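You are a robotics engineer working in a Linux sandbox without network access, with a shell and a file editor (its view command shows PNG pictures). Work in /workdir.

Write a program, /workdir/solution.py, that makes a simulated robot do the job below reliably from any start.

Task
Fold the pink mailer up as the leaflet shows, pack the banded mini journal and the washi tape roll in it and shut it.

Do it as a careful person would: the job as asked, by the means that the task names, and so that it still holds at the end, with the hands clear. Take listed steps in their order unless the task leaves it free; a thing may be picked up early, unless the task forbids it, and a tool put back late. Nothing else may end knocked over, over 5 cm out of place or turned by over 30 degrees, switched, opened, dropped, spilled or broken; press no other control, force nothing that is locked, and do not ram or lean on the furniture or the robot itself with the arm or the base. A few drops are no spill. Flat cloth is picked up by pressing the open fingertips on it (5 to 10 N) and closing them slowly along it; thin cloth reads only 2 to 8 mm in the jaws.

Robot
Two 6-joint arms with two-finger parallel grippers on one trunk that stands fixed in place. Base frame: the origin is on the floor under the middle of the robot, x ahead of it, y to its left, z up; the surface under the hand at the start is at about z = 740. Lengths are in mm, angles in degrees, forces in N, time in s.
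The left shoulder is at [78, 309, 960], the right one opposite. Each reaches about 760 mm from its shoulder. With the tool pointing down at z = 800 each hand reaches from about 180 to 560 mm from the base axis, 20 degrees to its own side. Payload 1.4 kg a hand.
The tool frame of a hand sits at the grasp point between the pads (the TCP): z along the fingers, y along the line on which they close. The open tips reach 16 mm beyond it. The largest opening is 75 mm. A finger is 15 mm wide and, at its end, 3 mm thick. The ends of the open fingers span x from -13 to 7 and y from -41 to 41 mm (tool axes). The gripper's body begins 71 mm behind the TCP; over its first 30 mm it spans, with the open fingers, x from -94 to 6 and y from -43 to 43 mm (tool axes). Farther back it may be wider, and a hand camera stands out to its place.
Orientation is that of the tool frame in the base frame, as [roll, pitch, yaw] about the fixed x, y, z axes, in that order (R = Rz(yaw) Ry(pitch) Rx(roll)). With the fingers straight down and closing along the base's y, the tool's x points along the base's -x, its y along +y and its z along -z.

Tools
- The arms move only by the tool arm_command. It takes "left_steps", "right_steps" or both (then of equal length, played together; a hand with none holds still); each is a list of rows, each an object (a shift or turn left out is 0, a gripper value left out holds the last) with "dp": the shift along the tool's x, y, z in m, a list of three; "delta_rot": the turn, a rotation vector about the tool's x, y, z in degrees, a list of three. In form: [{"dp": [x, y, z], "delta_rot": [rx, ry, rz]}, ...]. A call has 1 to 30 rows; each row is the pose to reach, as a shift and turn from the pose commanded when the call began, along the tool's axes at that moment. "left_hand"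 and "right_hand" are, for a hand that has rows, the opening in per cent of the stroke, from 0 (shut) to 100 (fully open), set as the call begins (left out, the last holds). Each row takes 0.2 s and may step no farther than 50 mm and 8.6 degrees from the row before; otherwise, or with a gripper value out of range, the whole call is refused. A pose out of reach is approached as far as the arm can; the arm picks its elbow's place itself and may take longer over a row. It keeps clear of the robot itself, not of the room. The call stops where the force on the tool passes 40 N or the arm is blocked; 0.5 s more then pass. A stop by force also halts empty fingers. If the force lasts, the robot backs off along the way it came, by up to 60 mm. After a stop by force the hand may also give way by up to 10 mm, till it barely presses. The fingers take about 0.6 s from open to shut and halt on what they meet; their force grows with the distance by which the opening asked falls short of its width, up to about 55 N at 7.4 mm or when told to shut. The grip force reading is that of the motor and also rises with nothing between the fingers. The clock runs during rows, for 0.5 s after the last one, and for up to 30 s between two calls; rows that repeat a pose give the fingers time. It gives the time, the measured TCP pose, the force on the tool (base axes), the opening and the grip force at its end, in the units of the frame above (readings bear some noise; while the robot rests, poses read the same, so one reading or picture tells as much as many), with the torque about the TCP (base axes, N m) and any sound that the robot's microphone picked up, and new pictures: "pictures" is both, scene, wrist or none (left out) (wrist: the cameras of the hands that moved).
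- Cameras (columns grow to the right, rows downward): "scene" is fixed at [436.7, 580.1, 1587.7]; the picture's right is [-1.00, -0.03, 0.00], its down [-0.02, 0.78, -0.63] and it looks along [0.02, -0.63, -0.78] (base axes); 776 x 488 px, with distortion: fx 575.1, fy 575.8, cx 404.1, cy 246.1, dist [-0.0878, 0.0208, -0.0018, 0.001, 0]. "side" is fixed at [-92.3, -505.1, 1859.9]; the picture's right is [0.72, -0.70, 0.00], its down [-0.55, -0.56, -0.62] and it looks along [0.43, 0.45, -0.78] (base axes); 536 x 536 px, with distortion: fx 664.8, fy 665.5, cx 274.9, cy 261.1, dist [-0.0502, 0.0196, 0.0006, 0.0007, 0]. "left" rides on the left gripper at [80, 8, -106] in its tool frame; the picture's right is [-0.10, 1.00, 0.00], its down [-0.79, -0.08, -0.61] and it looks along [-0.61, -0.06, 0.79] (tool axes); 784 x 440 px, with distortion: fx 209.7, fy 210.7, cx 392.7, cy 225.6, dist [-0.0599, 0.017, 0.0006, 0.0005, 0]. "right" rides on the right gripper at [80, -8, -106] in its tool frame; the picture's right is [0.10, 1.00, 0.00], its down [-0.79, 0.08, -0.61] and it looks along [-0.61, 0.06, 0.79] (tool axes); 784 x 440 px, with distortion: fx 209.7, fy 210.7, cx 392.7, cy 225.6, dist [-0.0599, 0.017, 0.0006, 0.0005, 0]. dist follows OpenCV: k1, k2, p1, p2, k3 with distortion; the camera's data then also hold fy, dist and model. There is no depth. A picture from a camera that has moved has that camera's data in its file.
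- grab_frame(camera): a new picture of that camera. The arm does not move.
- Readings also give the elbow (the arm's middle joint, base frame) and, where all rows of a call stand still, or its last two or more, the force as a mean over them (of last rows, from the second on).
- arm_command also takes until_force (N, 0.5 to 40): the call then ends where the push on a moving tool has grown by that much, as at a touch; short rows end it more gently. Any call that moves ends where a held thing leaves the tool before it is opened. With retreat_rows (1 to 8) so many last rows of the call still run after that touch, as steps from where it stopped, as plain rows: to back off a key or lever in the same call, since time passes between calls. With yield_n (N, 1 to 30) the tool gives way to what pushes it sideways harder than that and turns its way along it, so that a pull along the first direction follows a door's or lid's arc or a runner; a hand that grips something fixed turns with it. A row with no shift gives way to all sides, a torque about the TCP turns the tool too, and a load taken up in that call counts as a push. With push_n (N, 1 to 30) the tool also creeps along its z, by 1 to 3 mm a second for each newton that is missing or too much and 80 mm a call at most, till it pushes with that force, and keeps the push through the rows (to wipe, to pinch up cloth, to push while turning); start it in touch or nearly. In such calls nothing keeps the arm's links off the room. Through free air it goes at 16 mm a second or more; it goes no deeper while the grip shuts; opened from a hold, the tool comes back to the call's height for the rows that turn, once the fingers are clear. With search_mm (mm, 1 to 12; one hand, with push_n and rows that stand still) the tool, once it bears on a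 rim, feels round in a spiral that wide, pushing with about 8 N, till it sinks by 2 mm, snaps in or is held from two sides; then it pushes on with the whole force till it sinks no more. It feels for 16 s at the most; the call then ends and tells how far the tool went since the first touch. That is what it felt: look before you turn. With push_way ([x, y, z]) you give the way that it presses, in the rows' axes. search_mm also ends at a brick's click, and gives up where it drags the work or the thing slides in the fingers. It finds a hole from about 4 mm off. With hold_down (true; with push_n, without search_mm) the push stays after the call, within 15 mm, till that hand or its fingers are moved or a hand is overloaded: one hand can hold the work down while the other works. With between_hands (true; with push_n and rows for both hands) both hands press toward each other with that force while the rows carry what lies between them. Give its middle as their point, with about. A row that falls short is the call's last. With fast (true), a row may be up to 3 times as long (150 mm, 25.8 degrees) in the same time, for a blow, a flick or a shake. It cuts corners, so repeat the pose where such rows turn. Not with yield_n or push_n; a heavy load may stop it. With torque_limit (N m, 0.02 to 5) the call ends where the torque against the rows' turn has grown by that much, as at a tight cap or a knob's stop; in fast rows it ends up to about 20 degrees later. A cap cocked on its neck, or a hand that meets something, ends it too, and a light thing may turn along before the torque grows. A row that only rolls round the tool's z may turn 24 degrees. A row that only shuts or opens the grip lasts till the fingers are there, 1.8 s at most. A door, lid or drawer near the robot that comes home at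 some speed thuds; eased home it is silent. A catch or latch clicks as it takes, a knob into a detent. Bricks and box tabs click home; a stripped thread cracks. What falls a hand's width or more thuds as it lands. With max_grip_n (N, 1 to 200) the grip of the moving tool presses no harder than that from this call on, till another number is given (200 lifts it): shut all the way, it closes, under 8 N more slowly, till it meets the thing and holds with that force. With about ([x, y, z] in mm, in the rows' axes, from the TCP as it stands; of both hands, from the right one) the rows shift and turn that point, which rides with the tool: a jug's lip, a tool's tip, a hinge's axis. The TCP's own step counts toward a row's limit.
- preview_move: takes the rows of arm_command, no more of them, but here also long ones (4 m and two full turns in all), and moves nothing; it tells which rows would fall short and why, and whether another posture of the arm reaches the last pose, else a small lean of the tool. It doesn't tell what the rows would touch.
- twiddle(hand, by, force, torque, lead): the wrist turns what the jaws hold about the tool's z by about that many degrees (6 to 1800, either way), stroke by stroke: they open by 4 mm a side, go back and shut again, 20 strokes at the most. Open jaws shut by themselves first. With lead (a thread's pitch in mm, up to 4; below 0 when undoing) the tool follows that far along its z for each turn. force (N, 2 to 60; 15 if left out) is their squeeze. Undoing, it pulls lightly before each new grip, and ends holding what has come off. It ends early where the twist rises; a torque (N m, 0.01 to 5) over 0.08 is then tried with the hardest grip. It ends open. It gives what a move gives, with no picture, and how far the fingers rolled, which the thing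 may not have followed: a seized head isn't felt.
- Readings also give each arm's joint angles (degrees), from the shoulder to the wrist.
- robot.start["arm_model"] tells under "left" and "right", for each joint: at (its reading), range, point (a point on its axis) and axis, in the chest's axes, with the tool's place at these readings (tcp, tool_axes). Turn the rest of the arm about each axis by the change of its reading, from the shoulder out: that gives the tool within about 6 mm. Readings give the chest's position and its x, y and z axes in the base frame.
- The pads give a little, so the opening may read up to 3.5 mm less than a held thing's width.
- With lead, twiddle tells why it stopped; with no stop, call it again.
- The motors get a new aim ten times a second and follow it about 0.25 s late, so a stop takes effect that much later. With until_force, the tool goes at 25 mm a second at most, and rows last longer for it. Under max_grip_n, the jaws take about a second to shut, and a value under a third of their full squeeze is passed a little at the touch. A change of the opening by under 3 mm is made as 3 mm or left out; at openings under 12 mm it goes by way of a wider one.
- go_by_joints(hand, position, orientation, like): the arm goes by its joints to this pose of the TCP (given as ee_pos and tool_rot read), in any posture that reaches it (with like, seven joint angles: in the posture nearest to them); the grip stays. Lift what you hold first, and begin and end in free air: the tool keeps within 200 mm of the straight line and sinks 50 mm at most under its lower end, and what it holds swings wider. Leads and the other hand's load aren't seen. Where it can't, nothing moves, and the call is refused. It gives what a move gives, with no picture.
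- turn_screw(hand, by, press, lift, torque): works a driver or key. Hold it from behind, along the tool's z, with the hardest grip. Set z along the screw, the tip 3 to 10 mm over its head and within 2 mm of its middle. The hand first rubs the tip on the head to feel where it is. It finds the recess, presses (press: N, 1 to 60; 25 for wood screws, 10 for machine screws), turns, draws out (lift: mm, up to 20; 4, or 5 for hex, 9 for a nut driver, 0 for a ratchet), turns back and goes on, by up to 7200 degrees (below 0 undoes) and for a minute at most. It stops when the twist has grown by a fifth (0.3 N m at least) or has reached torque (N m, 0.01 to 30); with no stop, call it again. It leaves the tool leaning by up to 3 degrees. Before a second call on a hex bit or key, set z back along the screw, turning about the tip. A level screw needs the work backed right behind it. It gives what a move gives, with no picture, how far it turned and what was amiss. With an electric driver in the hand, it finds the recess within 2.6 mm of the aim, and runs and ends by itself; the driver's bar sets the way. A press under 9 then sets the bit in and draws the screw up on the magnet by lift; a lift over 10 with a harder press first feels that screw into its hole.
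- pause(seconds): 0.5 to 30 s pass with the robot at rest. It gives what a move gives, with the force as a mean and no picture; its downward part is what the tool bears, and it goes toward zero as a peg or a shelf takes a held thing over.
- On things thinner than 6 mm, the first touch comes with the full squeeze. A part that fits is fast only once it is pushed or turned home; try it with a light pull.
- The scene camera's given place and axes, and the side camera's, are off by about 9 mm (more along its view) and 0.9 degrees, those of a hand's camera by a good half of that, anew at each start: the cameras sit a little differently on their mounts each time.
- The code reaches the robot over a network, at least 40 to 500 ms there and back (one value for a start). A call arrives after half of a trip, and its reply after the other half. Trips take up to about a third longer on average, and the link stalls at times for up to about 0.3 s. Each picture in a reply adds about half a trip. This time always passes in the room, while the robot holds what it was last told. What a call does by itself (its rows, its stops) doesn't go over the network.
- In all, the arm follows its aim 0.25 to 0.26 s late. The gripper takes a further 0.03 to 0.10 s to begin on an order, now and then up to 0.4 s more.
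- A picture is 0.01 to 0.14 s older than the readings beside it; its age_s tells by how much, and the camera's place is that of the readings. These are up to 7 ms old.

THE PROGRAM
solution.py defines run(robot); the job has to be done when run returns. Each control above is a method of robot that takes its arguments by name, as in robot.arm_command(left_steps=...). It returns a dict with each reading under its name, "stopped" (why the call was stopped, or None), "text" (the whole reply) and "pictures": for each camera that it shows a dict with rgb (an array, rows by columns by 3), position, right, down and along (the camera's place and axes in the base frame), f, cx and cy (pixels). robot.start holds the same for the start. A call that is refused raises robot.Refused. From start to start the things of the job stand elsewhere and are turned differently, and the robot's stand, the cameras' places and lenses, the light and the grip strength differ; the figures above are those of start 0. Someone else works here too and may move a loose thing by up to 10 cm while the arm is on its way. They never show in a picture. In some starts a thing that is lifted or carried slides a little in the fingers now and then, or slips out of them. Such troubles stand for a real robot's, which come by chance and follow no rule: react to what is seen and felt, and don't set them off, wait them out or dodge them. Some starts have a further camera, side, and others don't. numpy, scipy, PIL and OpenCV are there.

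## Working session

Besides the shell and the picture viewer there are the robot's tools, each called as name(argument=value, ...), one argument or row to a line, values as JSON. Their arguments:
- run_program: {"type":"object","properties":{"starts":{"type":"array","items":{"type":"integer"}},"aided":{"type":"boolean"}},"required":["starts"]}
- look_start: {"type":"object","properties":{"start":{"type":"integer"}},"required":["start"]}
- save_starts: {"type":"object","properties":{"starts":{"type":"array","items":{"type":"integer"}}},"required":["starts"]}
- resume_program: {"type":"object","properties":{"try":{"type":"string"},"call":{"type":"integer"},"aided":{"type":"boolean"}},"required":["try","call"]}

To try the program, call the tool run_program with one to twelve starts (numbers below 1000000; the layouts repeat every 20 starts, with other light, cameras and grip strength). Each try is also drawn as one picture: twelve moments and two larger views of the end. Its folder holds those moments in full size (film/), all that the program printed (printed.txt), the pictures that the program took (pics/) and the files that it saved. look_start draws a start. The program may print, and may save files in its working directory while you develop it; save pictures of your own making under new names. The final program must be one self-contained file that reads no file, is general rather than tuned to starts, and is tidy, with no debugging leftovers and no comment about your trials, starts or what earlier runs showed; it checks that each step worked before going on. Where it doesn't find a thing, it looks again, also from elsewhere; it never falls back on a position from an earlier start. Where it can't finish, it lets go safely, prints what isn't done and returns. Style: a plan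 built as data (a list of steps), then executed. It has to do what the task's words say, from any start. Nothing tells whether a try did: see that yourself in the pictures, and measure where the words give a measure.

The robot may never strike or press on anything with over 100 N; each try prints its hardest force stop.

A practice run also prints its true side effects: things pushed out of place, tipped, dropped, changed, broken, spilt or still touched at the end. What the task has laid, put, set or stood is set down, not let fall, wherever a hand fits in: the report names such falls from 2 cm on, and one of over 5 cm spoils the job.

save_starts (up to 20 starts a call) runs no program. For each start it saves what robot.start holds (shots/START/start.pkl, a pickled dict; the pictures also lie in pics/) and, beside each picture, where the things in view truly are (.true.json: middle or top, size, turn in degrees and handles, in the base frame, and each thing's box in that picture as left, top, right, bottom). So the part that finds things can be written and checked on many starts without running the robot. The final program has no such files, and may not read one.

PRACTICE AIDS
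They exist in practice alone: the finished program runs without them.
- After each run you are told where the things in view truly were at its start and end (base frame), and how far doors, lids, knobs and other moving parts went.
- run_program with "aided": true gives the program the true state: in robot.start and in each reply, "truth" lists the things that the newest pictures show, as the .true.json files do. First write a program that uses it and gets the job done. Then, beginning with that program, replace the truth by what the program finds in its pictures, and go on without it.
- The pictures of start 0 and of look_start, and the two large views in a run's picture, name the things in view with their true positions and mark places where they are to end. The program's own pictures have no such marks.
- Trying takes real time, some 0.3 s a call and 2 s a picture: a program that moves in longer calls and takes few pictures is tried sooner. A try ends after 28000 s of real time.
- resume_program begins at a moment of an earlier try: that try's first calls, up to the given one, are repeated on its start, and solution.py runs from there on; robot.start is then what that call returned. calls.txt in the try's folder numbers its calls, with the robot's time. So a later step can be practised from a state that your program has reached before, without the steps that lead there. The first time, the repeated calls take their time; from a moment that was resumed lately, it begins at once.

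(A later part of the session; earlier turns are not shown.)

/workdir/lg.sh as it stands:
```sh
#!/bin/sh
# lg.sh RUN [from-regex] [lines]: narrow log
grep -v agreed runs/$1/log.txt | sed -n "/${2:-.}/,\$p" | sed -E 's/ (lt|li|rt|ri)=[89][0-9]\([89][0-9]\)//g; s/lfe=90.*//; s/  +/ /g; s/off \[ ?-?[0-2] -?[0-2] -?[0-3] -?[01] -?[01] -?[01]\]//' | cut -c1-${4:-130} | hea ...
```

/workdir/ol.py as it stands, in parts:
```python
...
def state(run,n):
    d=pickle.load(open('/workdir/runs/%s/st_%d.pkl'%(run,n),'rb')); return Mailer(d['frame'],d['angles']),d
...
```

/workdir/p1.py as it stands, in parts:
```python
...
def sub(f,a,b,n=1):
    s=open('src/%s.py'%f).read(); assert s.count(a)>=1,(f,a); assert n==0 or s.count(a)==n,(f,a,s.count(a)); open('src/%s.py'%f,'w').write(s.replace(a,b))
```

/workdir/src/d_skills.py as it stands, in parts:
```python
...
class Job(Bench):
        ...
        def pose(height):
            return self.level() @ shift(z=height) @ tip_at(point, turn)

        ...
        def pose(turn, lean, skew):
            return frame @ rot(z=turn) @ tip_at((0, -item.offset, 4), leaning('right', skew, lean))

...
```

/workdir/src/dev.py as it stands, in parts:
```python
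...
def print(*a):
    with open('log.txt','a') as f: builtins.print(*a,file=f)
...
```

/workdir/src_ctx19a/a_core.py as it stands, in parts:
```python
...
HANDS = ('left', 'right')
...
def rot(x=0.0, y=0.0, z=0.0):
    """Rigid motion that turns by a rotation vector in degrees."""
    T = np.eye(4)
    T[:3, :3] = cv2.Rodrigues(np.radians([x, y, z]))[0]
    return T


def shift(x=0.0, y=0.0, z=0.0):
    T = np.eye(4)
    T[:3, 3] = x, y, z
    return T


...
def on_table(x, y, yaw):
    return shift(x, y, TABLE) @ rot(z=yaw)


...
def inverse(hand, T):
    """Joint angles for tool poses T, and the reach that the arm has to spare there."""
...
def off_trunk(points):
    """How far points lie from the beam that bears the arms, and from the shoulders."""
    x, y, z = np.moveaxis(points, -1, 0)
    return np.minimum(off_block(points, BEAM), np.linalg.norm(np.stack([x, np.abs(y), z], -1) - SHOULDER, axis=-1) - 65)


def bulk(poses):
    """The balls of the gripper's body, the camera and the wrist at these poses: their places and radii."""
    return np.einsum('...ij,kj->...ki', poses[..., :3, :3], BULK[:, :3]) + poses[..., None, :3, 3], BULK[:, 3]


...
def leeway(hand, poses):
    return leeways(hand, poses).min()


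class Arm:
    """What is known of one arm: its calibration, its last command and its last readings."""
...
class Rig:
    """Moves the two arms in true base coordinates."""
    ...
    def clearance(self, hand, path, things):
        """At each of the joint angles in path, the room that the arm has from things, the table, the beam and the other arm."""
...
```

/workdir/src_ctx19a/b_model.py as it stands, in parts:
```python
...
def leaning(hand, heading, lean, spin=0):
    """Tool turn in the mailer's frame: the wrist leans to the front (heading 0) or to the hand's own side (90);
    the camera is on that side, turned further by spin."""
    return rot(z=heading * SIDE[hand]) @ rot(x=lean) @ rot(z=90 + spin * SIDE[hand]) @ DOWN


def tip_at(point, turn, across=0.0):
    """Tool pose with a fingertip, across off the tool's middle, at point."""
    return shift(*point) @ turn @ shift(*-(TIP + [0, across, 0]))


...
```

```bash
cd /workdir && sed -n '/^Item = /,/^# For a wall/p' src/d_skills.py; sed -n '/def seek_item/,/def check_item/p' src/d_skills.py; ./lg.sh 136_start42 'MARK.*pack1' 12 150; ./lg.sh 136_start59 'MARK.*pack1' 10 150; cat ol.py
```

```text
Item = namedtuple('Item', 'faces width turns skews offset squeeze place colour area')
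ITEMS = {'tape': Item(['tape'], 42, range(0, 360, 15), [0], 5, 10, 32, sky_blue, 70),
         'journal': Item(['cover', 'back cover'], 53, (0, 180), range(-18, 19, 6), 23, 35, -26, plain, 1600)}

# For a wall: the stances on the way to its ear, the lean and skew of the bite, the stance of the twist and those after it.
    def seek_item(self, name, views, middle, span):
        """How clearly the views show an item near middle, and the frame under it."""
        found, off_mailer = [], self.obstacles([])
        for face, base in product(ITEMS[name].faces, (4, 0)):
            score, frame = PATTERNS[face].seek(views, 16 + base, middle, span, self.box)
            if (self.room(frame[:3, 3], ['board']) < 0) == (base > 0) and off_mailer(frame[:3, 3]) > 18:
                found.append((score, shift(z=base) @ frame))
        return max(found, key=lambda row: row[0], default=(0, frame))

    def grasp(self, name, frame):
        """The pose in which the right hand takes an item most easily."""
        item, things = ITEMS[name], self.obstacles(['leaflet'])

        def pose(turn, lean, skew):
            return frame @ rot(z=turn) @ tip_at((0, -item.offset, 4), leaning('right', skew, lean))

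        def ease(way):
            poses = [shift(z=z) @ pose(*way) for z in (0, 45)]
            q = inverse('right', np.array(poses))[0]
            room = self.rig.clearance('right', q, things)[:, -32:].min()
            return min(12, leeway('right', poses), room) + way[1] / 10 - abs(way[2]) / 2 - abs(q[0, 5]) / 100

        return pose(*max(product(item.turns, (29, 22, 15), item.skews), key=ease))

    def pick(self, name):
        item = ITEMS[name]
        middle = self.fixtures['board'][:2, 3]
        frame = self.spot(name, lambda views: self.seek_item(name, views, middle, 200), middle, 90)
        for _ in range(4):
            self.reach('right', shift(z=45) @ self.grasp(name, frame), STROKE)
            self.go('right', self.rig['right'].aim)
            score, seen = self.seek_item(name, self.eyes.views(), frame[:2, 3], 30)
            print('  hover', round(score, 2), place_of(seen))  #dev
            require(score > 0.6, 'the %s is no longer there' % name)
            T, frame = self.grasp(name, seen), seen
            if np.linalg.norm(gap(shift(z=45) @ T, self.rig['right'].aim)) < 25:
                break
        self.go('right', shift(z=45) @ T, shift(z=20) @ T, speed=70)
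        self.rig.settle('right', 1)
        self.go('right', T, speed=25)
        self.go('right', T, width=0, max_grip_n=item.squeeze, dwell=7)
        print('  gripped', name, self.rig['right'].width)  #dev
        self.taken = T
        self.check_item(name)
        self.go('right', shift(z=35) @ T, speed=70)
        self.check_item(name)

    def pack(self, name):
        """Set an item down on the floor; it is carried low, and the hand leans to the front, away from the lid."""
        hand, item, arm = 'right', ITEMS[name], self.rig['right']

        def over(height, x=item.place):
            return self.level() @ tip_at((x, -19 - height / 20, CARD + 4 + height), leaning(hand, 0, 29))

        def carry(*poses, speed):
            self.check_item(name)
            require(self.go(hand, *poses, speed=speed), 'the arm was stopped with the %s in its hand' % name)
            self.check_item(name)

        if self.packed(name):
            return
        self.pick(name)
        self.approach(hand, lambda: over(40, 162))
        carry(over(40, 155), over(74, 140), over(74), over(45), speed=100)
        self.rig.settle(hand)
        carry(over(12), speed=50)
        self.rig.settle(hand, 1)
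        carry(over(-1), over(-1), speed=14)
        self.peek('down', hand)  #dev
        self.taken = None
        self.go(hand, over(0), width=item.width + 7, dwell=3)
        self.go(hand, over(75), shift(z=15) @ back_off(over(75), 30), speed=60)
        require(self.packed(name), 'the %s is not to be seen in the mailer' % name)

    def check_item(self, name):
MARK 631 pack1 t=945 [401 96 -90 -1 0 -2] front=87 back=90 flap=-3 
 packed? journal 868
 spot journal 0.83 [ 222.6 -141.6 59. ]
pack2: the right hand cannot reach its place
MARK 640 TROUBLE pack2 t=951 [401 96 -90 -1 0 -2] front=87 back=90 flap=-3 
 644 look 3 lt 
 650 look 3 li  
MARK 650 regrouped t=957 [401 96 -90 0 0 -2] front=88 back=89 
 packed? journal 304
 spot journal 0.79 [ 223.6 -142.1 59. ]
pack2: the right hand cannot reach its place
MARK 659 TROUBLE pack2 t=961 [401 96 -90 0 0 -2] front=88 back=89 
MARK 596 pack1 t=913 [401 94 -90 0 0 -1] front=88 back=90 
 packed? journal 312
 spot journal 1.18 [214.6 -69.3 83.5]
pack2: the right hand cannot reach its place
MARK 605 TROUBLE pack2 t=920 [401 94 -90 0 0 -1] front=88 back=90 
 609 look 3 rw 
 615 look 2 rw 
MARK 615 regrouped t=927 [401 94 -90 0 0 -2] front=88 back=90 
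 packed? journal 148
 spot journal 1.21 [215.1 -67.8 84.5]
import pickle,time,itertools
for _f in ('a_core','b_model','c_vision','c2_eyes','c3_push','d1_bench','d_skills'): exec(open('/workdir/src/%s.py'%_f).read())
np.set_printoptions(precision=1, suppress=True, linewidth=200)
def state(run,n):
    d=pickle.load(open('/workdir/runs/%s/st_%d.pkl'%(run,n),'rb')); return Mailer(d['frame'],d['angles']),d
NM=list(PANELS); DT=[]
for n in NM:
    m=np.ones((420,400),np.uint8); cv2.fillPoly(m,[np.round(CORNERS[n][:,:2]+200).astype(np.int32)],0); DT.append(cv2.distanceTransform(m,cv2.DIST_L2,5))
DT=np.array(DT)
def dist(F,P):
    L=np.einsum('kji,knj->kni',F[:,:3,:3],P[None]-F[:,None,:3,3]); c=np.clip(np.round(L[...,:2]+200),0,399).astype(int)
    return np.hypot(DT[np.arange(len(F))[:,None],c[...,1],c[...,0]],L[...,2]).min(0)-1.5
def fine(width):
    b=[]
    for z in np.arange(14,-34,-3.):
        back=np.interp(-z,[-14,-7,0,11,22,33],[-2,-11,-20,-35,-50,-98]); r=np.interp(-z,[-14,-7,0,11,22,33],[3,4,5,8,12,15])/2
        for x in np.linspace(back+r,7-r,2+int((7-back)/5)): b+=[(x,s*(width/2+r),z-r+2,r) for s in (-1,1)]
    return np.array(b)
def room(hand,T,F,width=0,other=None,skip=0):
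    q=inverse(hand,T)[0]; b=arm_shape(hand,q,width); f=fine(width); f[:,:3]=apply(T,f[:,:3]); c=np.vstack([b,f]); c=c[np.linalg.norm(c[:,:3]-apply(T,TIP),axis=1)>skip]
    r=[(dist(F,c[:,:3])-c[:,3]).min(),(c[:,2]-c[:,3]-TABLE).min(),leeway(hand,[T])]
    if other is not None: r.append((np.linalg.norm(b[:,None,:3]-other[:,:3],axis=2)-other[:,3]-b[:,3:]).min())
    return np.array(r)
def frames(b): P=b.panels(); return np.array([P[n] for n in NM])
def search(hand,cases,other=None,width=0,H=range(-30,181,15),L=range(0,81,10),S=range(-180,180,20),top=4,wts=(1,1,0.7,0.3),skip=0):
    trees=[frames(b) for b,_ in cases]; out=[]
    for h,l,s in itertools.product(H,L,S):
        Ts=[tip_at(p,rot(z=place_of(b.frame)[2])@leaning(hand,h,l,s)) for b,p in cases]
        if leeway(hand,Ts)<2: continue
        r=np.min([room(hand,T,t,width,other,skip) for T,t in zip(Ts,trees)],0); out.append(((r*wts[:len(r)]).min(),(h,l,s),r))
    out.sort(key=lambda x:-x[0])
    for o in out[:top]: print('  %.1f'%o[0],o[1],o[2])
def margins(hand,T,F,width=0,other=None,skip=14,push=None):
    q,sp=inverse(hand,T); b=arm_shape(hand,q,width); f=fine(width); f[:,:3]=apply(T,f[:,:3]); c=np.vstack([b,f]); c=c[np.linalg.norm(c[:,:3]-apply(T,TIP),axis=1)>skip]
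    far=np.linalg.norm(c[:,:3]-apply(T,TIP),axis=1); need=np.clip((far-10)/60,0.15,1)
    r=[((dist(F,c[:,:3])-c[:,3])/need).min(),((c[:,2]-c[:,3]-TABLE)/need).min(),min((q-JOINT_LOW).min(),(JOINT_HIGH-q).min())*1.2,sp/2,(off_block(b[:,:3],BEAM)-b[:,3]).min()*0.7]
    r.append(99 if other is None else (np.linalg.norm(b[:,None,:3]-other[:,:3],axis=2)-other[:,3]-b[:,3:]).min()*0.4)
    return np.array(r)
def optimise(f,starts,step,n=250,cap=14,seed=0):
    rng=np.random.default_rng(seed); out=[]
    def sc(x): r=f(x); return -np.log(np.exp(-np.minimum(r,cap+10)/3).sum())*3,r
    for x in starts:
        x=np.array(x,float); v,r=sc(x)
        for k in range(n):
            y=x+rng.normal(size=len(x))*step*(rng.random(len(x))<0.45)*(1-0.75*k/n); w,q=sc(y)
            if w>v: x,v,r=y,w,q
        out.append((v,x,r))
    for v,x,r in sorted(out,key=lambda o:-o[0]): print('  %.1f'%v,x.round().astype(int),r.reshape(-1,6).min(0) if r.size%6==0 else r)
def arm_at(h,T,w=0): return arm_shape(h,inverse(h,T)[0],w)
```

```bash
cd /workdir && cat > z12.py <<'E'
from ol import *
for x,y,yaw in ((222,-142,59),(215,-68,84),(219,-68,83)):
    F=shift(z=4)@on_table(x,y,yaw); print('journal',x,y,yaw)
    for turn in (0,180):
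      out=[]
      for lean,skew,off in itertools.product((29,22,15,8,0,-10,-20,-30),(-18,-12,0,12,18),(23,0)):
        Ts=np.array([shift(z=z)@F@rot(z=turn)@tip_at((0,-off,4),leaning('right',skew,lean)) for z in (0,45)])
        q,sp=inverse('right',Ts); p,r=bulk(Ts)
        out.append((leeway('right',Ts),lean,skew,off,q[0].round(),q[1].round(),(off_trunk(p)-r).min(-1).round(),))
      for L in (29,15,0,-20):
        print(' ',turn,*max([o for o in out if o[1]==L and o[3]==23],key=lambda o:o[0]))
E
python3 z12.py
```

```text
journal 222 -142 59
  0 4.817552593829949 29 -12 23 [  29.   19.  138.   32.   63. -111.] [  29.   11.  135.   44.   63. -111.] [14. 26.]
  0 -1.9947836391771905 15 -18 23 [ 39.  14. 143.  23.  75. -92.] [ 39.   5. 140.  35.  75. -92.] [-6.  6.]
  0 -8.41628847749532 0 -18 23 [ 51.  17. 143.  20.  90. -80.] [ 51.   7. 140.  33.  90. -80.] [-25. -16.]
  0 -14.898001364963392 -20 -18 23 [ 65.  27. 137.  24. 108. -65.] [ 65.  18. 135.  35. 108. -65.] [-35. -45.]
  180 -15.609774065556772 29 -18 23 [ 61.  18. 141.  32. 117. 112.] [ 61.   9. 138.  44. 117. 112.] [-47. -42.]
  180 -19.00421461345468 15 -18 23 [ 50.  13. 146.  24. 105.  99.] [ 50.   3. 142.  37. 105.  99.] [-57. -15.]
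  180 -10.666666666666666 0 -18 23 [ 37.  14. 147.  19.  90.  86.] [ 37.   4. 144.  33.  90.  86.] [-32.   2.]
  180 -1.9746627440048468 -20 -18 23 [ 22.  24. 143.  20.  71.  70.] [ 22.  14. 141.  32.  71.  70.] [-6. 25.]
journal 215 -68 84
  0 3.414097912198258 29 -18 23 [  44.   29.  122.   40.   63. -115.] [  44.   22.  119.   50.   63. -115.] [14. 26.]
  0 -4.306278194565849 15 0 23 [  53.   25.  127.   36.   77. -122.] [  53.   18.  124.   46.   77. -122.] [-10.   4.]
  0 -13.226908912777153 0 0 23 [  62.   21.  136.   23.   90. -112.] [  62.   13.  133.   34.   90. -112.] [-40. -16.]
  0 -18.654209438396435 -20 -18 23 [ 74.  30. 131.  22. 110. -81.] [ 74.  22. 129.  32. 110. -81.] [-56. -52.]
  180 -18.033822166788468 29 -18 23 [ 70.  22. 134.  26. 119.  94.] [ 70.  13. 131.  37. 119.  94.] [-54. -42.]
  180 -19.00421461345468 15 -18 23 [ 60.  20. 135.  23. 105.  84.] [ 60.  12. 132.  35. 105.  84.] [-57. -16.]
  180 -10.666666666666666 0 -18 23 [ 50.  23. 133.  24.  90.  74.] [ 50.  15. 130.  35.  90.  74.] [-32.   6.]
  180 -4.35386583065349 -20 -18 23 [ 39.  33. 125.  31.  72.  62.] [ 39.  26. 123.  41.  72.  62.] [-13.  32.]
journal 219 -68 83
  0 3.8286794510508884 29 -18 23 [  44.   29.  122.   40.   63. -114.] [  44.   22.  119.   50.   63. -114.] [17. 29.]
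  0 -3.369609222632041 15 -12 23 [  52.   25.  127.   33.   76. -110.] [  52.   18.  124.   43.   76. -110.] [-10.   4.]
  0 -11.789297928637845 0 12 23 [  60.   20.  137.   22.   90. -125.] [  60.   12.  134.   34.   90. -125.] [-35. -16.]
  0 -17.302368383056848 -20 -18 23 [ 73.  31. 130.  22. 110. -81.] [ 73.  22. 129.  32. 110. -81.] [-51. -52.]
  180 -18.033822166788468 29 -18 23 [ 69.  22. 134.  27. 119.  95.] [ 69.  14. 131.  38. 119.  95.] [-54. -42.]
  180 -19.00421461345468 15 -18 23 [ 59.  20. 135.  24. 105.  84.] [ 59.  12. 131.  35. 105.  84.] [-57. -15.]
  180 -10.666666666666666 0 -18 23 [ 49.  23. 132.  24.  90.  74.] [ 49.  15. 129.  35.  90.  74.] [-32.  10.]
  180 -4.35386583065349 -20 -18 23 [ 39.  34. 124.  31.  72.  62.] [ 39.  26. 123.  41.  72.  62.] [-13.  32.]
```

```bash
cd /workdir && cat > z12.py <<'E'
from ol import *
box,d=state('136_start42',631)
class R: pass
rig=Rig.__new__(Rig); rig.arms={}
for h in HANDS:
    a=Arm.__new__(Arm); a.__dict__.update(d[h]); rig.arms[h]=a
for x,y,yaw in ((222,-142,59),(215,-68,84)):
    F=shift(z=4)@on_table(x,y,yaw)
    for lean,skew in itertools.product((43,36,29,15),(-18,-12,0)):
        Ts=np.array([shift(z=z)@F@tip_at((0,-23,4),leaning('right',skew,lean)) for z in (0,45)])
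        q,sp=inverse('right',Ts); c=rig.clearance('right',q,lambda p:np.full(len(p),500.))[:,-32:].min(0)
        print(lean,skew,round(leeway('right',Ts),1),q[0].round(),c.argmin(),c.min().round(),c[:24].min().round(),c[24:].round())
E
python3 z12.py; ./lg.sh 136_start57 '.' 50 130
```

```text
43 -18 -1.4 [  19.   26.  134.   39.   51. -119.] 1 4.0 4.0 []
43 -12 -7.5 [  19.   29.  131.   44.   53. -125.] 1 4.0 4.0 []
43 0 -18.3 [  22.   32.  125.   52.   57. -136.] 1 4.0 4.0 []
36 -18 6.4 [  23.   22.  137.   33.   56. -112.] 1 4.0 4.0 []
36 -12 0.0 [  24.   24.  135.   38.   57. -118.] 1 4.0 4.0 []
36 0 -11.6 [  25.   27.  130.   45.   61. -130.] 1 4.0 4.0 []
29 -18 4.8 [  28.   18.  140.   29.   62. -104.] 2 -1.0 -1.0 []
29 -12 4.8 [  29.   19.  138.   32.   63. -111.] 2 -3.0 -3.0 []
29 0 -5.0 [  29.   22.  135.   39.   65. -123.] 2 -5.0 -5.0 []
15 -18 -2.0 [ 39.  14. 143.  23.  75. -92.] 2 -15.0 -15.0 []
15 -12 -2.7 [ 39.  15. 143.  24.  75. -98.] 2 -18.0 -18.0 []
15 0 -3.5 [  39.   15.  142.   28.   76. -110.] 2 -23.0 -23.0 []
43 -18 -9.1 [  37.   38.  113.   53.   53. -127.] 1 4.0 4.0 []
43 -12 -14.8 [  38.   40.  110.   58.   56. -133.] 1 4.0 4.0 []
43 0 -25.0 [  40.   43.  104.   66.   61. -143.] 1 4.0 4.0 []
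36 -18 -2.6 [  40.   33.  118.   46.   58. -121.] 2 3.0 3.0 []
36 -12 -8.6 [  41.   35.  115.   50.   60. -127.] 1 4.0 4.0 []
36 0 -19.6 [  42.   38.  110.   58.   64. -138.] 1 4.0 4.0 []
29 -18 3.4 [  44.   29.  122.   40.   63. -115.] 2 -8.0 -8.0 []
29 -12 -2.7 [  45.   30.  120.   44.   65. -121.] 2 -8.0 -8.0 []
29 0 -14.3 [  45.   33.  116.   50.   68. -132.] 2 -4.0 -4.0 []
15 -18 -4.9 [  53.   24.  128.   31.   75. -104.] 2 -28.0 -28.0 []
15 -12 -4.6 [  53.   25.  128.   33.   76. -110.] 2 -28.0 -28.0 []
15 0 -4.3 [  53.   25.  127.   36.   77. -122.] 2 -25.0 -25.0 []
 leaflet 1.75 [757.6 162.8 -79.5]
 sight right 4 1.4
 NO sight right
 sight right 5 1.4
 NO sight right
 NO sight right
 NO sight right
 sight right 6 1.4
 NO sight right
survey: the right camera saw too little of the mailer
MARK 31 TROUBLE survey t=44 [381 169 -66 0 0 0] 
MARK 31 regrouped t=44 [381 169 -66 0 0 0] 
 leaflet 1.57 [772. 166. -75.]
 NO sight right
 NO sight right
 NO sight right
 sight right 3 0.8
 sight right 4 0.8
 NO sight right
 sight right 5 0.8
 NO sight right
survey: the right camera saw too little of the mailer
MARK 60 TROUBLE survey t=90 [383 170 -66 0 0 0] 
MARK 60 regrouped t=90 [383 170 -66 0 0 0] 
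 leaflet 1.94 [768.8 166. -78. ]
 sight right 3 0.9
 sight right 4 1.0
 NO sight right
 NO sight right
 sight right 5 0.9
 NO sight right
 NO sight right
 sight right 6 1.3
survey: the right camera saw too little of the mailer
MARK 89 TROUBLE survey t=140 [384 170 -67 0 0 0] 
MARK 89 regrouped t=140 [384 170 -67 0 0 0] 
 leaflet 2.03 [772. 166. -75.]
 sight right 3 1.2
 NO sight right
 sight right 4 1.1
 sight right 5 1.1
 sight right 6 1.2
 sight right 7 1.4
 NO sight right
 sight right 8 1.8
 sight left 9 1.8
 sight left 10 1.8
 sight left 11 1.8
 sight left 12 1.8
 sight left 13 2.0
```

```bash
cd /workdir && python3 - <<'E'
from p1 import sub
sub('d_skills',"""            room = self.rig.clearance('right', q, things)[:, -32:].min()
            return min(12, leeway('right', poses), room) + way[1] / 10 - abs(way[2]) / 2 - abs(q[0, 5]) / 100

        return pose(*max(product(item.turns, (29, 22, 15), item.skews), key=ease))""","""            room = self.rig.clearance('right', q, things)[:, [0, 2, 3]].min()
            return min(8, leeway('right', poses)) + min(10, room) / 3 - abs(way[1] - 29) / 10 - abs(way[2]) / 4 - abs(q[0, 5]) / 100

        return pose(*max(product(item.turns, (36, 29, 22, 15), item.skews), key=ease))""")
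sub('d_skills',"range(-18, 19, 6)","range(-24, 25, 6)")
E
cat src/c2_eyes.py; sed -n 1,135p src/c_vision.py; ls runs/136_start57/pics | head -20
```

```text
# ---------------------------------------------------------------- the cameras

ARM_DOUBT = np.array([12, 6, 6, 0.7, 1, 0.7, 1, 1, 1, 3, 1.5, 2.5, 4, 4, 6, 0.5, 0.5, 0.5])
TRUNK = np.array([(x, y, 860, 50) for x in (0, 60, 125) for y in range(-360, 361, 45)] + [(0, 0, z, 45) for z in range(900, 1500, 50)])


def spread(distance, angle):
    return np.diag(np.square([distance] * 3 + [angle] * 3))


class Eyes:
    """Takes pictures, and learns from pictures of the flat mailer where the cameras and the arms truly are."""

    def __init__(self, rig):
        self.rig = rig
        self.given = {name: given_pose(picture) for name, picture in rig.reply['pictures'].items()}
        for hand in HANDS:
            self.given[hand] = inv(rig[hand].reading) @ self.given[hand]
        self.reset()

    def reset(self):
        self.fixed = {name: pose for name, pose in self.given.items() if name not in HANDS}
        self.sightings, self.whites, self.calibrated = [], {}, False

    def doubt(self, name, trusted):
        if not self.calibrated:
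            return spread(10, 3) if name in HANDS else spread(8, 0.7)
        return spread(0.6, 0.2) if name == trusted else spread(2, 0.4) if name in HANDS else spread(1.5, 0.08)

    def robot_balls(self):
        balls = [TRUNK]
        for hand, arm in self.rig.arms.items():
            q = inverse(hand, arm.pose)[0]
            base, _, elbow = forward(hand, q)[1][:3]
            balls += [arm_shape(hand, q, arm.width), np.c_[np.linspace(base, elbow, 8), [48] * 8]]
        return np.vstack(balls)

    def place(self, name, q, push=np.zeros(6)):
        return self.rig[name].place(q, push) @ self.rig[name].mount @ self.given[name]

    def view(self, name, trusted=None, picture=None):
        picture = picture or self.rig.robot.grab_frame(camera=name)['pictures'][name]
        pose = self.place(name, self.rig[name].q, self.rig[name].push) if name in HANDS else self.fixed[name]
        balls = self.robot_balls()
        balls = balls[np.linalg.norm(balls[:, :3] - pose[:3, 3], axis=1) > balls[:, 3] + 25]
        white = np.median(self.whites[name], 0) if self.calibrated else None
        view = View(picture, pose, self.doubt(name, trusted), balls + (0, 0, 0, 6), white)
        if not self.calibrated:
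            self.whites.setdefault(name, []).append(view.white)
        return view

    def views(self, names=None, trusted=None):
        return [self.view(name, trusted) for name in names or self.given]

    def sight(self, name, view, box):
        """Note where a camera is, seen from the flat mailer. False if its picture doesn't show that well."""
        _, doubt = fit(box, [view], flat_doubt(1e-3, 1e-3), (20, 12, 8, 4, 3))
        expected, seen = view.support(box)
        if seen < max(60, 0.75 * expected):
            return False
        weights = np.linalg.cholesky(inv(doubt[-6:, -6:] + spread(0.4, 0.1))).T
        self.sightings.append((name, self.rig[name].q if name in HANDS else None, inv(box.frame) @ view.pose, weights))
        return True

    def calibrate(self, box):
        """Explain all sightings by the errors of the arms and the place of the mailer, which is given back."""
        def misses(x):
            for k, hand in enumerate(HANDS):
                self.rig[hand].calibrate(x[3 + 18 * k:][:18] * ARM_DOUBT)
            frame, rows = on_table(*x[:3]), [x[3:]]
            for name, q, pose, weights in self.sightings:
                if name in HANDS:
                    rows.append(weights @ gap(self.place(name, q), frame @ pose))
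                else:
                    rows.append(gap(self.given[name], frame @ pose) / np.repeat([8, 0.7], 3))
            return np.concatenate(rows)

        x = np.concatenate([place_of(box.frame)] + [self.rig[hand].errors / ARM_DOUBT for hand in HANDS])
        miss, step, trust = misses(x), 0, 1
        J = np.array([misses(x + 0.01 * way) - miss for way in np.eye(len(x))]).T * 100
        for _ in range(10):
            step = -np.linalg.solve(J.T * trust @ J, J.T * trust @ miss)
            trust = 1 / np.hypot(1, (miss + J @ step) / 2)
        x = x + step
        self.miss = misses(x)[36:]  #dev
        misses(x)
        self.fixed.update({name: on_table(*x[:3]) @ pose for name, _, pose, _ in self.sightings if name not in HANDS})
        for arm in self.rig.arms.values():
            arm.aim = arm.pose
        return Mailer(on_table(*x[:3]))


# ---------------------------------------------------------------- seeing the mailer

NAMES = list(PANELS)
FACE = 1.5
GRID = np.array([100, 60])
PINK, BRIGHT, BLUE = range(3)
TONES = np.float32([[0.6, -1, 0.4], [1 / 3, 1 / 3, 1 / 3], [-1, 0, 1]]).T


def panel_masks():
    masks = np.zeros((len(NAMES), 170, 201), np.uint8)
    for mask, name in zip(masks, NAMES):
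        cv2.fillPoly(mask, [np.round((CORNERS[name][:, :2] + GRID) * 16).astype(np.int32)], 1, shift=4)
    return masks > 0


def rim_samples(step=5.0):
    """Points along each panel's outline: panel, place, outward direction, and the crease that lies there or -1."""
    flat, rows = Mailer(np.eye(4)).panels(), []
    for k, name in enumerate(NAMES):
        outline = CORNERS[name][:, :2]
        sense = np.sign(cv2.contourArea(outline.astype(np.float32), True))
        kin = [(other, other) for other in CREASES if PANELS[other][0] == name] + [(PANELS[name][0], name)] * (k > 0)
        for a, b in zip(outline, np.roll(outline, -1, 0)):
            length = np.linalg.norm(b - a)
            out = sense * np.array([b[1] - a[1], a[0] - b[0], 0]) / length
            for share in (np.arange(int(length / step) - 1) + 1) / max(1, int(length / step)):
                point, fold = np.r_[a + (b - a) * share, 0], -1
                for other, owner in kin:
                    beyond = apply(inv(flat[other]) @ flat[name], point + 0.5 * out)[:2]
                    if cv2.pointPolygonTest(CORNERS[other][:, :2].astype(np.float32), tuple(map(float, beyond)), False) > 0:
                        fold = NAMES.index(owner)
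                rows.append((k, point, out, fold))
    return [np.array(column) for column in zip(*rows)]


def lineage():
    """[panel, crease] is True where the panel turns with that crease."""
    table = np.eye(len(NAMES), dtype=bool)
    for k, name in enumerate(NAMES[1:], 1):
        table[k] |= table[NAMES.index(PANELS[name][0])]
    return table[:, 1:]


MASKS, CARRIED = panel_masks(), lineage()
RIM_PANEL, RIM_POINT, RIM_OUT, RIM_FOLD = rim_samples()
SPLITS = np.cumsum([len(CORNERS[name]) for name in NAMES])[:-1]


def unit(v):
    return v / np.linalg.norm(v, axis=-1, keepdims=True)


def given_pose(picture):
    T = shift(*picture['position'])
    T[:3, :3] = Rotation.from_matrix(np.array([picture[axis] for axis in ('right', 'down', 'along')]).T).as_matrix()
    return T


class View:
    """A picture, where it was taken from and how surely (a covariance), and the balls of the robot that hide things.
    Its tones are counted from white, those of the bare table."""

    def __init__(self, picture, pose, doubt, balls, white=None):
        self.picture, self.pose, self.doubt, self.balls = picture, pose, doubt, balls
        logs = cv2.GaussianBlur(np.log(picture['rgb'].astype(np.float32) + 8), (0, 0), 0.7)
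        self.tones, self.size = logs @ TONES, np.array(logs.shape[1::-1])
        self.white = self.table_tones() if white is None else white
        self.tones -= self.white

    def table_tones(self):
        table = np.mgrid[250:500:12, -350:450:12, TABLE:TABLE + 1].reshape(3, -1).T
        table = self.sample(self.project(table[self.shows(table)])[None])[0] if self.shows(table).sum() > 60 else self.tones[::8, ::8].reshape(-1, 3)
        table = table[table[:, BRIGHT] > np.percentile(table[:, BRIGHT], 80) - 0.5]
        return np.median(table[table[:, PINK] < np.percentile(table[:, PINK], 15) + 0.08], 0)

    def project(self, points):
        local = (points - self.pose[:3, 3]) @ self.pose[:3, :3]
        x, y = np.moveaxis(local[..., :2] / np.maximum(local[..., 2:], 1), -1, 0)
        (k1, k2, p1, p2, k3), r, p = self.picture['dist'], np.minimum(x * x + y * y, 7), self.picture
        grow = 1 + r * (k1 + r * (k2 + r * k3))
        return np.stack([p['f'] * (x * grow + 2 * p1 * x * y + p2 * (r + 2 * x * x)) + p['cx'],
                         p['fy'] * (y * grow + p1 * (r + 2 * y * y) + 2 * p2 * x * y) + p['cy']], -1)

    def sample(self, pixels):
        return cv2.remap(self.tones, pixels.astype(np.float32), None, cv2.INTER_LINEAR, borderMode=cv2.BORDER_REPLICATE)

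    def shows(self, points):
        """Which points lie in the picture and are not behind the robot."""
        pixels, rays, middles = self.project(points), points - self.pose[:3, 3], self.balls[:, :3] - self.pose[:3, 3]
        along = unit(rays) @ middles.T
        near = np.sum(middles ** 2, 1) - along ** 2 < self.balls[:, 3] ** 2
        blocked = near & (along > 0) & (along < np.linalg.norm(rays, axis=1)[:, None] + 15)
        return (pixels > 5).all(1) & (pixels < self.size - 6).all(1) & (rays @ self.pose[:3, 2] > 25) & ~blocked.any(1)

    def cast(self, frames, points):
        """How far before each point [panel, point] the line of sight meets a panel; -inf where it doesn't."""
        origin = np.einsum('kji,kj->ki', frames[:, :3, :3], self.pose[:3, 3] - frames[:, :3, 3])[:, None]
        rays = points - self.pose[:3, 3]
        local = rays @ frames[:, :3, :3]
        share = (FACE * np.sign(origin[..., 2]) - origin[..., 2]) / (local[..., 2] + 1e-9)
        cell = np.clip(origin[..., :2] + local[..., :2] * share[..., None] + GRID + 0.5, 0, [200, 169]).astype(int)
        met = MASKS[np.arange(len(frames))[:, None], cell[..., 1], cell[..., 0]] & (share > 0)
        return np.where(met, (1 - share) * np.linalg.norm(rays, axis=1), -np.inf)

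    def edges(self, box):
        """The edges that the mailer should show: rim samples, their places, pixels and normals, and which are its outline."""
        frames = frames_of(box)
        R, origin = frames[RIM_PANEL, :3, :3], frames[RIM_PANEL, :3, 3]
        side = np.sign(np.sum((self.pose[:3, 3] - origin) * R[..., 2], 1))
        bend = np.array([0] + [box.angles[name] for name in CREASES] + [0])[RIM_FOLD] * side
        local = RIM_POINT - RIM_OUT * FACE * np.tan(np.radians(np.clip(bend, 0, 130) / 2))[:, None]
        points = origin + np.einsum('nij,nj->ni', R, local) + R[..., 2] * (FACE * side)[:, None]
        sight = points - self.pose[:3, 3]
        facing = -side * np.sum(unit(sight) * R[..., 2], 1)
        index = np.flatnonzero((facing > 0.15) & ((RIM_FOLD < 0) | (np.abs(bend) > 25)))
        index = index[self.shows(points[index])]
        points, sight, R = points[index], sight[index], R[index]
        out = np.einsum('nij,nj->ni', R, RIM_OUT[index])
        along = np.cross(out, R[..., 2])
        across = unit(np.cross(along, sight))
        across *= np.sign(np.sum(across * out, 1))[:, None] * np.linalg.norm(sight, axis=1)[:, None] / self.picture['f']
        inside, outside = (self.cast(frames, points + across * k) for k in (-2, 3))
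        own = RIM_PANEL[index], np.arange(len(index))
        hidden = inside.max(0) > inside[own] + 0.5
        outside[own] = -np.inf
        behind = outside.argmax(0)
        backed = np.isfinite(outside.max(0))
        level = np.abs(np.sum(frames[behind, :3, 2] * R[..., 2], 1)) > 0.93
        covered = (outside.max(0) > 4) & (RIM_FOLD[index] < 0)
        keep = ~hidden & ~covered & ~(backed & level & (outside.max(0) > -12))
        pixels = self.project(points)
        normals = unit(self.project(points + along) - pixels) @ [[0, 1], [-1, 0]]
000_left.json
000_left.png
000_right.json
000_right.png
000_scene.json
000_scene.png
000_side.json
000_side.png
001_scene.json
001_scene.png
002_right.json
002_right.png
003_left.json
003_left.png
004_side.json
004_side.png
012_right.json
012_right.png
015_right.json
015_right.png
```

```bash
cd /workdir && sed -n 135,300p src/c_vision.py; python3 - <<'E'
import cv2,glob,numpy as np
fs=sorted(glob.glob('/workdir/runs/136_start57/pics/*_right.png'))[2:10]; print(fs)
I=[cv2.resize(cv2.imread(f),(490,275)) for f in fs]+[cv2.resize(cv2.imread('/workdir/runs/136_start57/pics/001_scene.png'),(490,275))]
cv2.imwrite('/workdir/v/a.png',np.vstack([np.hstack(I[k:k+3]) for k in (0,3,6)]))
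E
```

```text
        normals = unit(self.project(points + along) - pixels) @ [[0, 1], [-1, 0]]
        normals *= np.sign(np.sum(normals * (self.project(points + across) - pixels), 1))[:, None]
        return index[keep], points[keep], pixels[keep], normals[keep], ~backed[keep]

    def match(self, pixels, normals, outline, reach):
        """Search across each edge for the picture's own: how far out it lies, and how clear it is."""
        if not len(pixels):
            return np.zeros(0), np.zeros(0)
        steps = np.arange(-reach - 2.5, reach + 2.6, 0.5)
        across = pixels[:, None] + steps[:, None] * normals[:, None]
        aside = (normals @ [[0, 1.5], [-1.5, 0]])[:, None]
        tones = sum(self.sample(across + k * aside) for k in (-1, 0, 1)) / 3
        fall, offsets = tones[:, 2:-8] - tones[:, 8:-2], steps[5:-5]
        pink = pinkness(tones[:, :-10])
        clear = np.where(outline[:, None], fall[..., PINK] / 0.2, (np.abs(fall[..., BRIGHT]) + fall[..., PINK]) / 0.3) * pink
        rows, best = np.arange(len(pixels)), np.argmax(np.tanh(clear) * (1 - 0.5 * (offsets / reach) ** 2), 1)
        for _ in range(3):
            best = np.clip(best + np.argmax([clear[rows, np.clip(best + k, 0, len(offsets) - 1)] for k in (-1, 0, 1)], 0) - 1, 1, len(offsets) - 2)
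        a, b, c = (clear[rows, best + k] for k in (-1, 0, 1))
        peak = offsets[best] + np.clip(0.25 * (a - c) / np.minimum(a - 2 * b + c, -1e-6), -0.5, 0.5)
        return peak, np.clip((b - 0.25) / 0.4, 0, 1)

    @cached_property
    def votes(self):
        """At half size: 1 where the picture is pink, -1 where it isn't, 0 behind the robot."""
        votes = 2 * pinkness(self.tones[::2, ::2]) - 1
        rays = self.balls[:, :3] - self.pose[:3, 3]
        ahead = unit(rays) @ self.pose[:3, 2] > 0.35
        across = unit(np.cross(rays, self.pose[:3, 2] + 1e-6))
        ways = np.array([across * cos(a) + np.cross(unit(rays), across) * sin(a) for a in range(0, 360, 40)])
        for rim in self.project(self.balls[:, :3] + ways * self.balls[:, 3:]).transpose(1, 0, 2)[ahead]:
            cv2.fillConvexPoly(votes, np.int32(np.clip(rim / 2, -3000, 3000)), 0)
        return votes

    def overlap(self, corners):
        """How much more pink than other colours the panels with these corners cover, in pixels."""
        mask, pixels = np.zeros(self.votes.shape, np.uint8), np.int32(np.clip(self.project(corners), -4000, 4000) * 4)
        for outline in np.split(pixels, SPLITS):
            cv2.fillPoly(mask, [outline], 1, shift=3)
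        return 4 * cv2.mean(self.votes, mask)[0] * cv2.countNonZero(mask)

    def support(self, box):
        """How many points of the mailer's outline should be seen, and how many of them are."""
        _, _, pixels, normals, outline = self.edges(box)
        offsets, clear = self.match(pixels[outline], normals[outline], outline[outline], 4)
        return np.array([outline.sum(), np.sum((clear > 0.3) & (np.abs(offsets) < 2))])


def ramp(values, none, full):
    return np.clip((values - none) / (full - none), 0, 1)


def pinkness(tones):
    return ramp(tones[..., PINK], 0.06, 0.18)


def rosy(tones):
    return ramp(tones[..., PINK], 0.02, 0.13) * ramp(tones[..., BLUE], 0.1, -0.05)


def tinted(tones):
    return ramp(tones[..., PINK], 0.02, 0.1)


def table_top(tones):
    return np.maximum(pinkness(tones), ramp(tones[..., BRIGHT], -0.9, -0.6) * ramp(tones[..., BLUE], -0.45, -0.25))


def sky_blue(tones):
    return ramp(tones[..., BLUE], 0.15, 0.3) * ramp(tones[..., PINK], 0.06, 0.02) * ramp(tones[..., BRIGHT], -1.2, -0.9)


def green(tones):
    return ramp(tones[..., PINK], -0.03, -0.07)


def plain(tones):
    return 1 - tinted(tones) - sky_blue(tones)


def navy(tones):
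    return ramp(tones[..., BRIGHT], -0.35, -0.65) * ramp(np.abs(tones[..., PINK] - 0.11), 0.1, 0.06) * ramp(tones[..., BLUE], -0.1, 0.05)


def evidence(views, likeness, grid, screen=None, inside=False):
    """How the views vote on a colour at a grid of points. What lies in line with the mailer screen is passed over;
    inside it, only what lies behind its panels."""
    votes, points = 0, grid.reshape(-1, 3)
    for view in views:
        shown = view.shows(points)
        if screen is not None:
            shown &= view.cast(frames_of(screen), points).max(0) <= (0 if inside else -np.inf)
        votes = votes + (2 * likeness(view.sample(view.project(grid))) - 1) * shown.reshape(grid.shape[:2])
    return votes


def scan(views, likeness, parts, middle, span, cell, yaws, screen=None):
    """Search the table round middle for a thing. Its parts are (sign, dots): dots that have its colour, or that lack it.
    Gives how well the views, each adding up to 1, bear out the weakest part at the best place, and that place."""
    dots = np.vstack([part for _, part in parts])
    rim, count = int(np.hypot(*dots[:, :2].T).max() / cell) + 1, int(span / cell)
    steps = np.arange(-count - rim, count + rim + 1) * cell
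    grid = np.stack(np.meshgrid(middle[0] + steps, middle[1] + steps, [TABLE], indexing='ij'), -1)[:, :, 0]
    maps = {height: evidence(views, likeness, grid + (0, 0, height), screen) for height in set(dots[:, 2])}

    def agreement(part, yaw):
        cells = np.round(apply(rot(z=yaw), part)[:, :2] / cell).astype(int) + rim
        return sum(maps[height][i:i + 2 * count + 1, k:k + 2 * count + 1] for (i, k), height in zip(cells, part[:, 2])) / len(part)

    found = []
    for yaw in yaws:
        scores = np.array([sign * agreement(part, yaw) for sign, part in parts])
        score = (2 * scores.min(0) + scores.mean(0)) / 3
        i, k = np.unravel_index(score.argmax(), score.shape)
        found.append((score[i, k], (*grid[i + rim, k + rim, :2], yaw)))
    return max(found)


def ring(radius, x=0, y=0):
    return np.array([(x + radius * cos(a), y + radius * sin(a), 0) for a in np.linspace(0, 360, 4 + int(radius), endpoint=False)])


def line(*corners):
    return np.array([(*p, 0) for a, b in zip(corners, corners[1:]) for p in np.linspace(a, b, 10)])


def oblong(x, y):
    return line((-x, -y), (x, -y), (x, y), (-x, y), (-x, -y))


class Pattern:
    """How a thing's top looks, and how finely it has to be sought."""

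    def __init__(self, likeness, parts, yaws, cell):
        self.likeness, self.parts, self.yaws, self.cell = likeness, parts, yaws, cell

    def seek(self, views, height, middle, span, screen):
        """How clearly the views show it at this height, and its frame on the table."""
        parts = [(sign, part + (0, 0, height)) for sign, part in self.parts]
        _, place = scan(views, self.likeness, parts, middle, span, self.cell, self.yaws, screen)
        score, place = scan(views, self.likeness, parts, place, 3 * self.cell, 0.4 * self.cell, place[2] + np.arange(-6, 7, 1.5), screen)
        return score, on_table(*place)


def on_leaflet(xs, ys):
    return np.array([(x, y * cos(LEAFLET_SLOPE), y * sin(LEAFLET_SLOPE)) for x in xs for y in ys])


LEAFLET_SLOPE = 59
PATTERNS = {
    'leaflet': Pattern(tinted, [(1, on_leaflet((-172, -135, -98, -38, 0, 38, 87, 183), (36, 62))), (1, on_leaflet((-150, -120, -15, 15, 120, 150), (135,))),
                                (-1, on_leaflet((-195, -75, -60, 62, 205), (36, 62, 135))), (-1, on_leaflet(range(-180, 181, 30), (4, 94)))], range(-150, -29, 4), 8),
    'board': Pattern(navy, [(1, oblong(46, 86)), (1, oblong(41, 80)), (-1, oblong(55, 95))], range(0, 180, 5), 4),
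    'tape': Pattern(sky_blue, [(1, ring(18.3)), (-1, ring(9)), (-1, ring(27))], [0], 2),
    'back cover': Pattern(green, [(1, oblong(11, 31)), (1, line((-22, -33), (-22, 33))), (-1, line((18.3, -33), (18.3, 33))),
                                  (-1, line((-20, -43), (20, -43))), (-1, line((-20, 43), (20, 43)))], range(0, 360, 8), 2.5),
    'cover': Pattern(rosy, [(1, line((18.3, -33), (18.3, 33))), (1, ring(6, 2, 4.5)), (-1, line((-20, -30), (-20, 30))),
                            (-1, line((-15, 24), (11, 24), (11, 33))), (-1, line((-15, -18), (11, -18), (11, -33)))], range(0, 360, 8), 2.5)}


def flat_doubt(distance, angle):
    """The doubt of a mailer that lies on the table and whose creases are known."""
    return np.r_[distance, distance, 1e-3, 1e-3, 1e-3, angle, [1e-3] * len(CREASES)]


def find(box, views):
['/workdir/runs/136_start57/pics/012_right.png', '/workdir/runs/136_start57/pics/015_right.png', '/workdir/runs/136_start57/pics/019_right.png', '/workdir/runs/136_start57/pics/022_right.png', '/workdir/runs/136_start57/pics/026_right.png', '/workdir/runs/136_start57/pics/030_right.png', '/workdir/runs/136_start57/pics/033_right.png', '/workdir/runs/136_start57/pics/038_right.png']
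```

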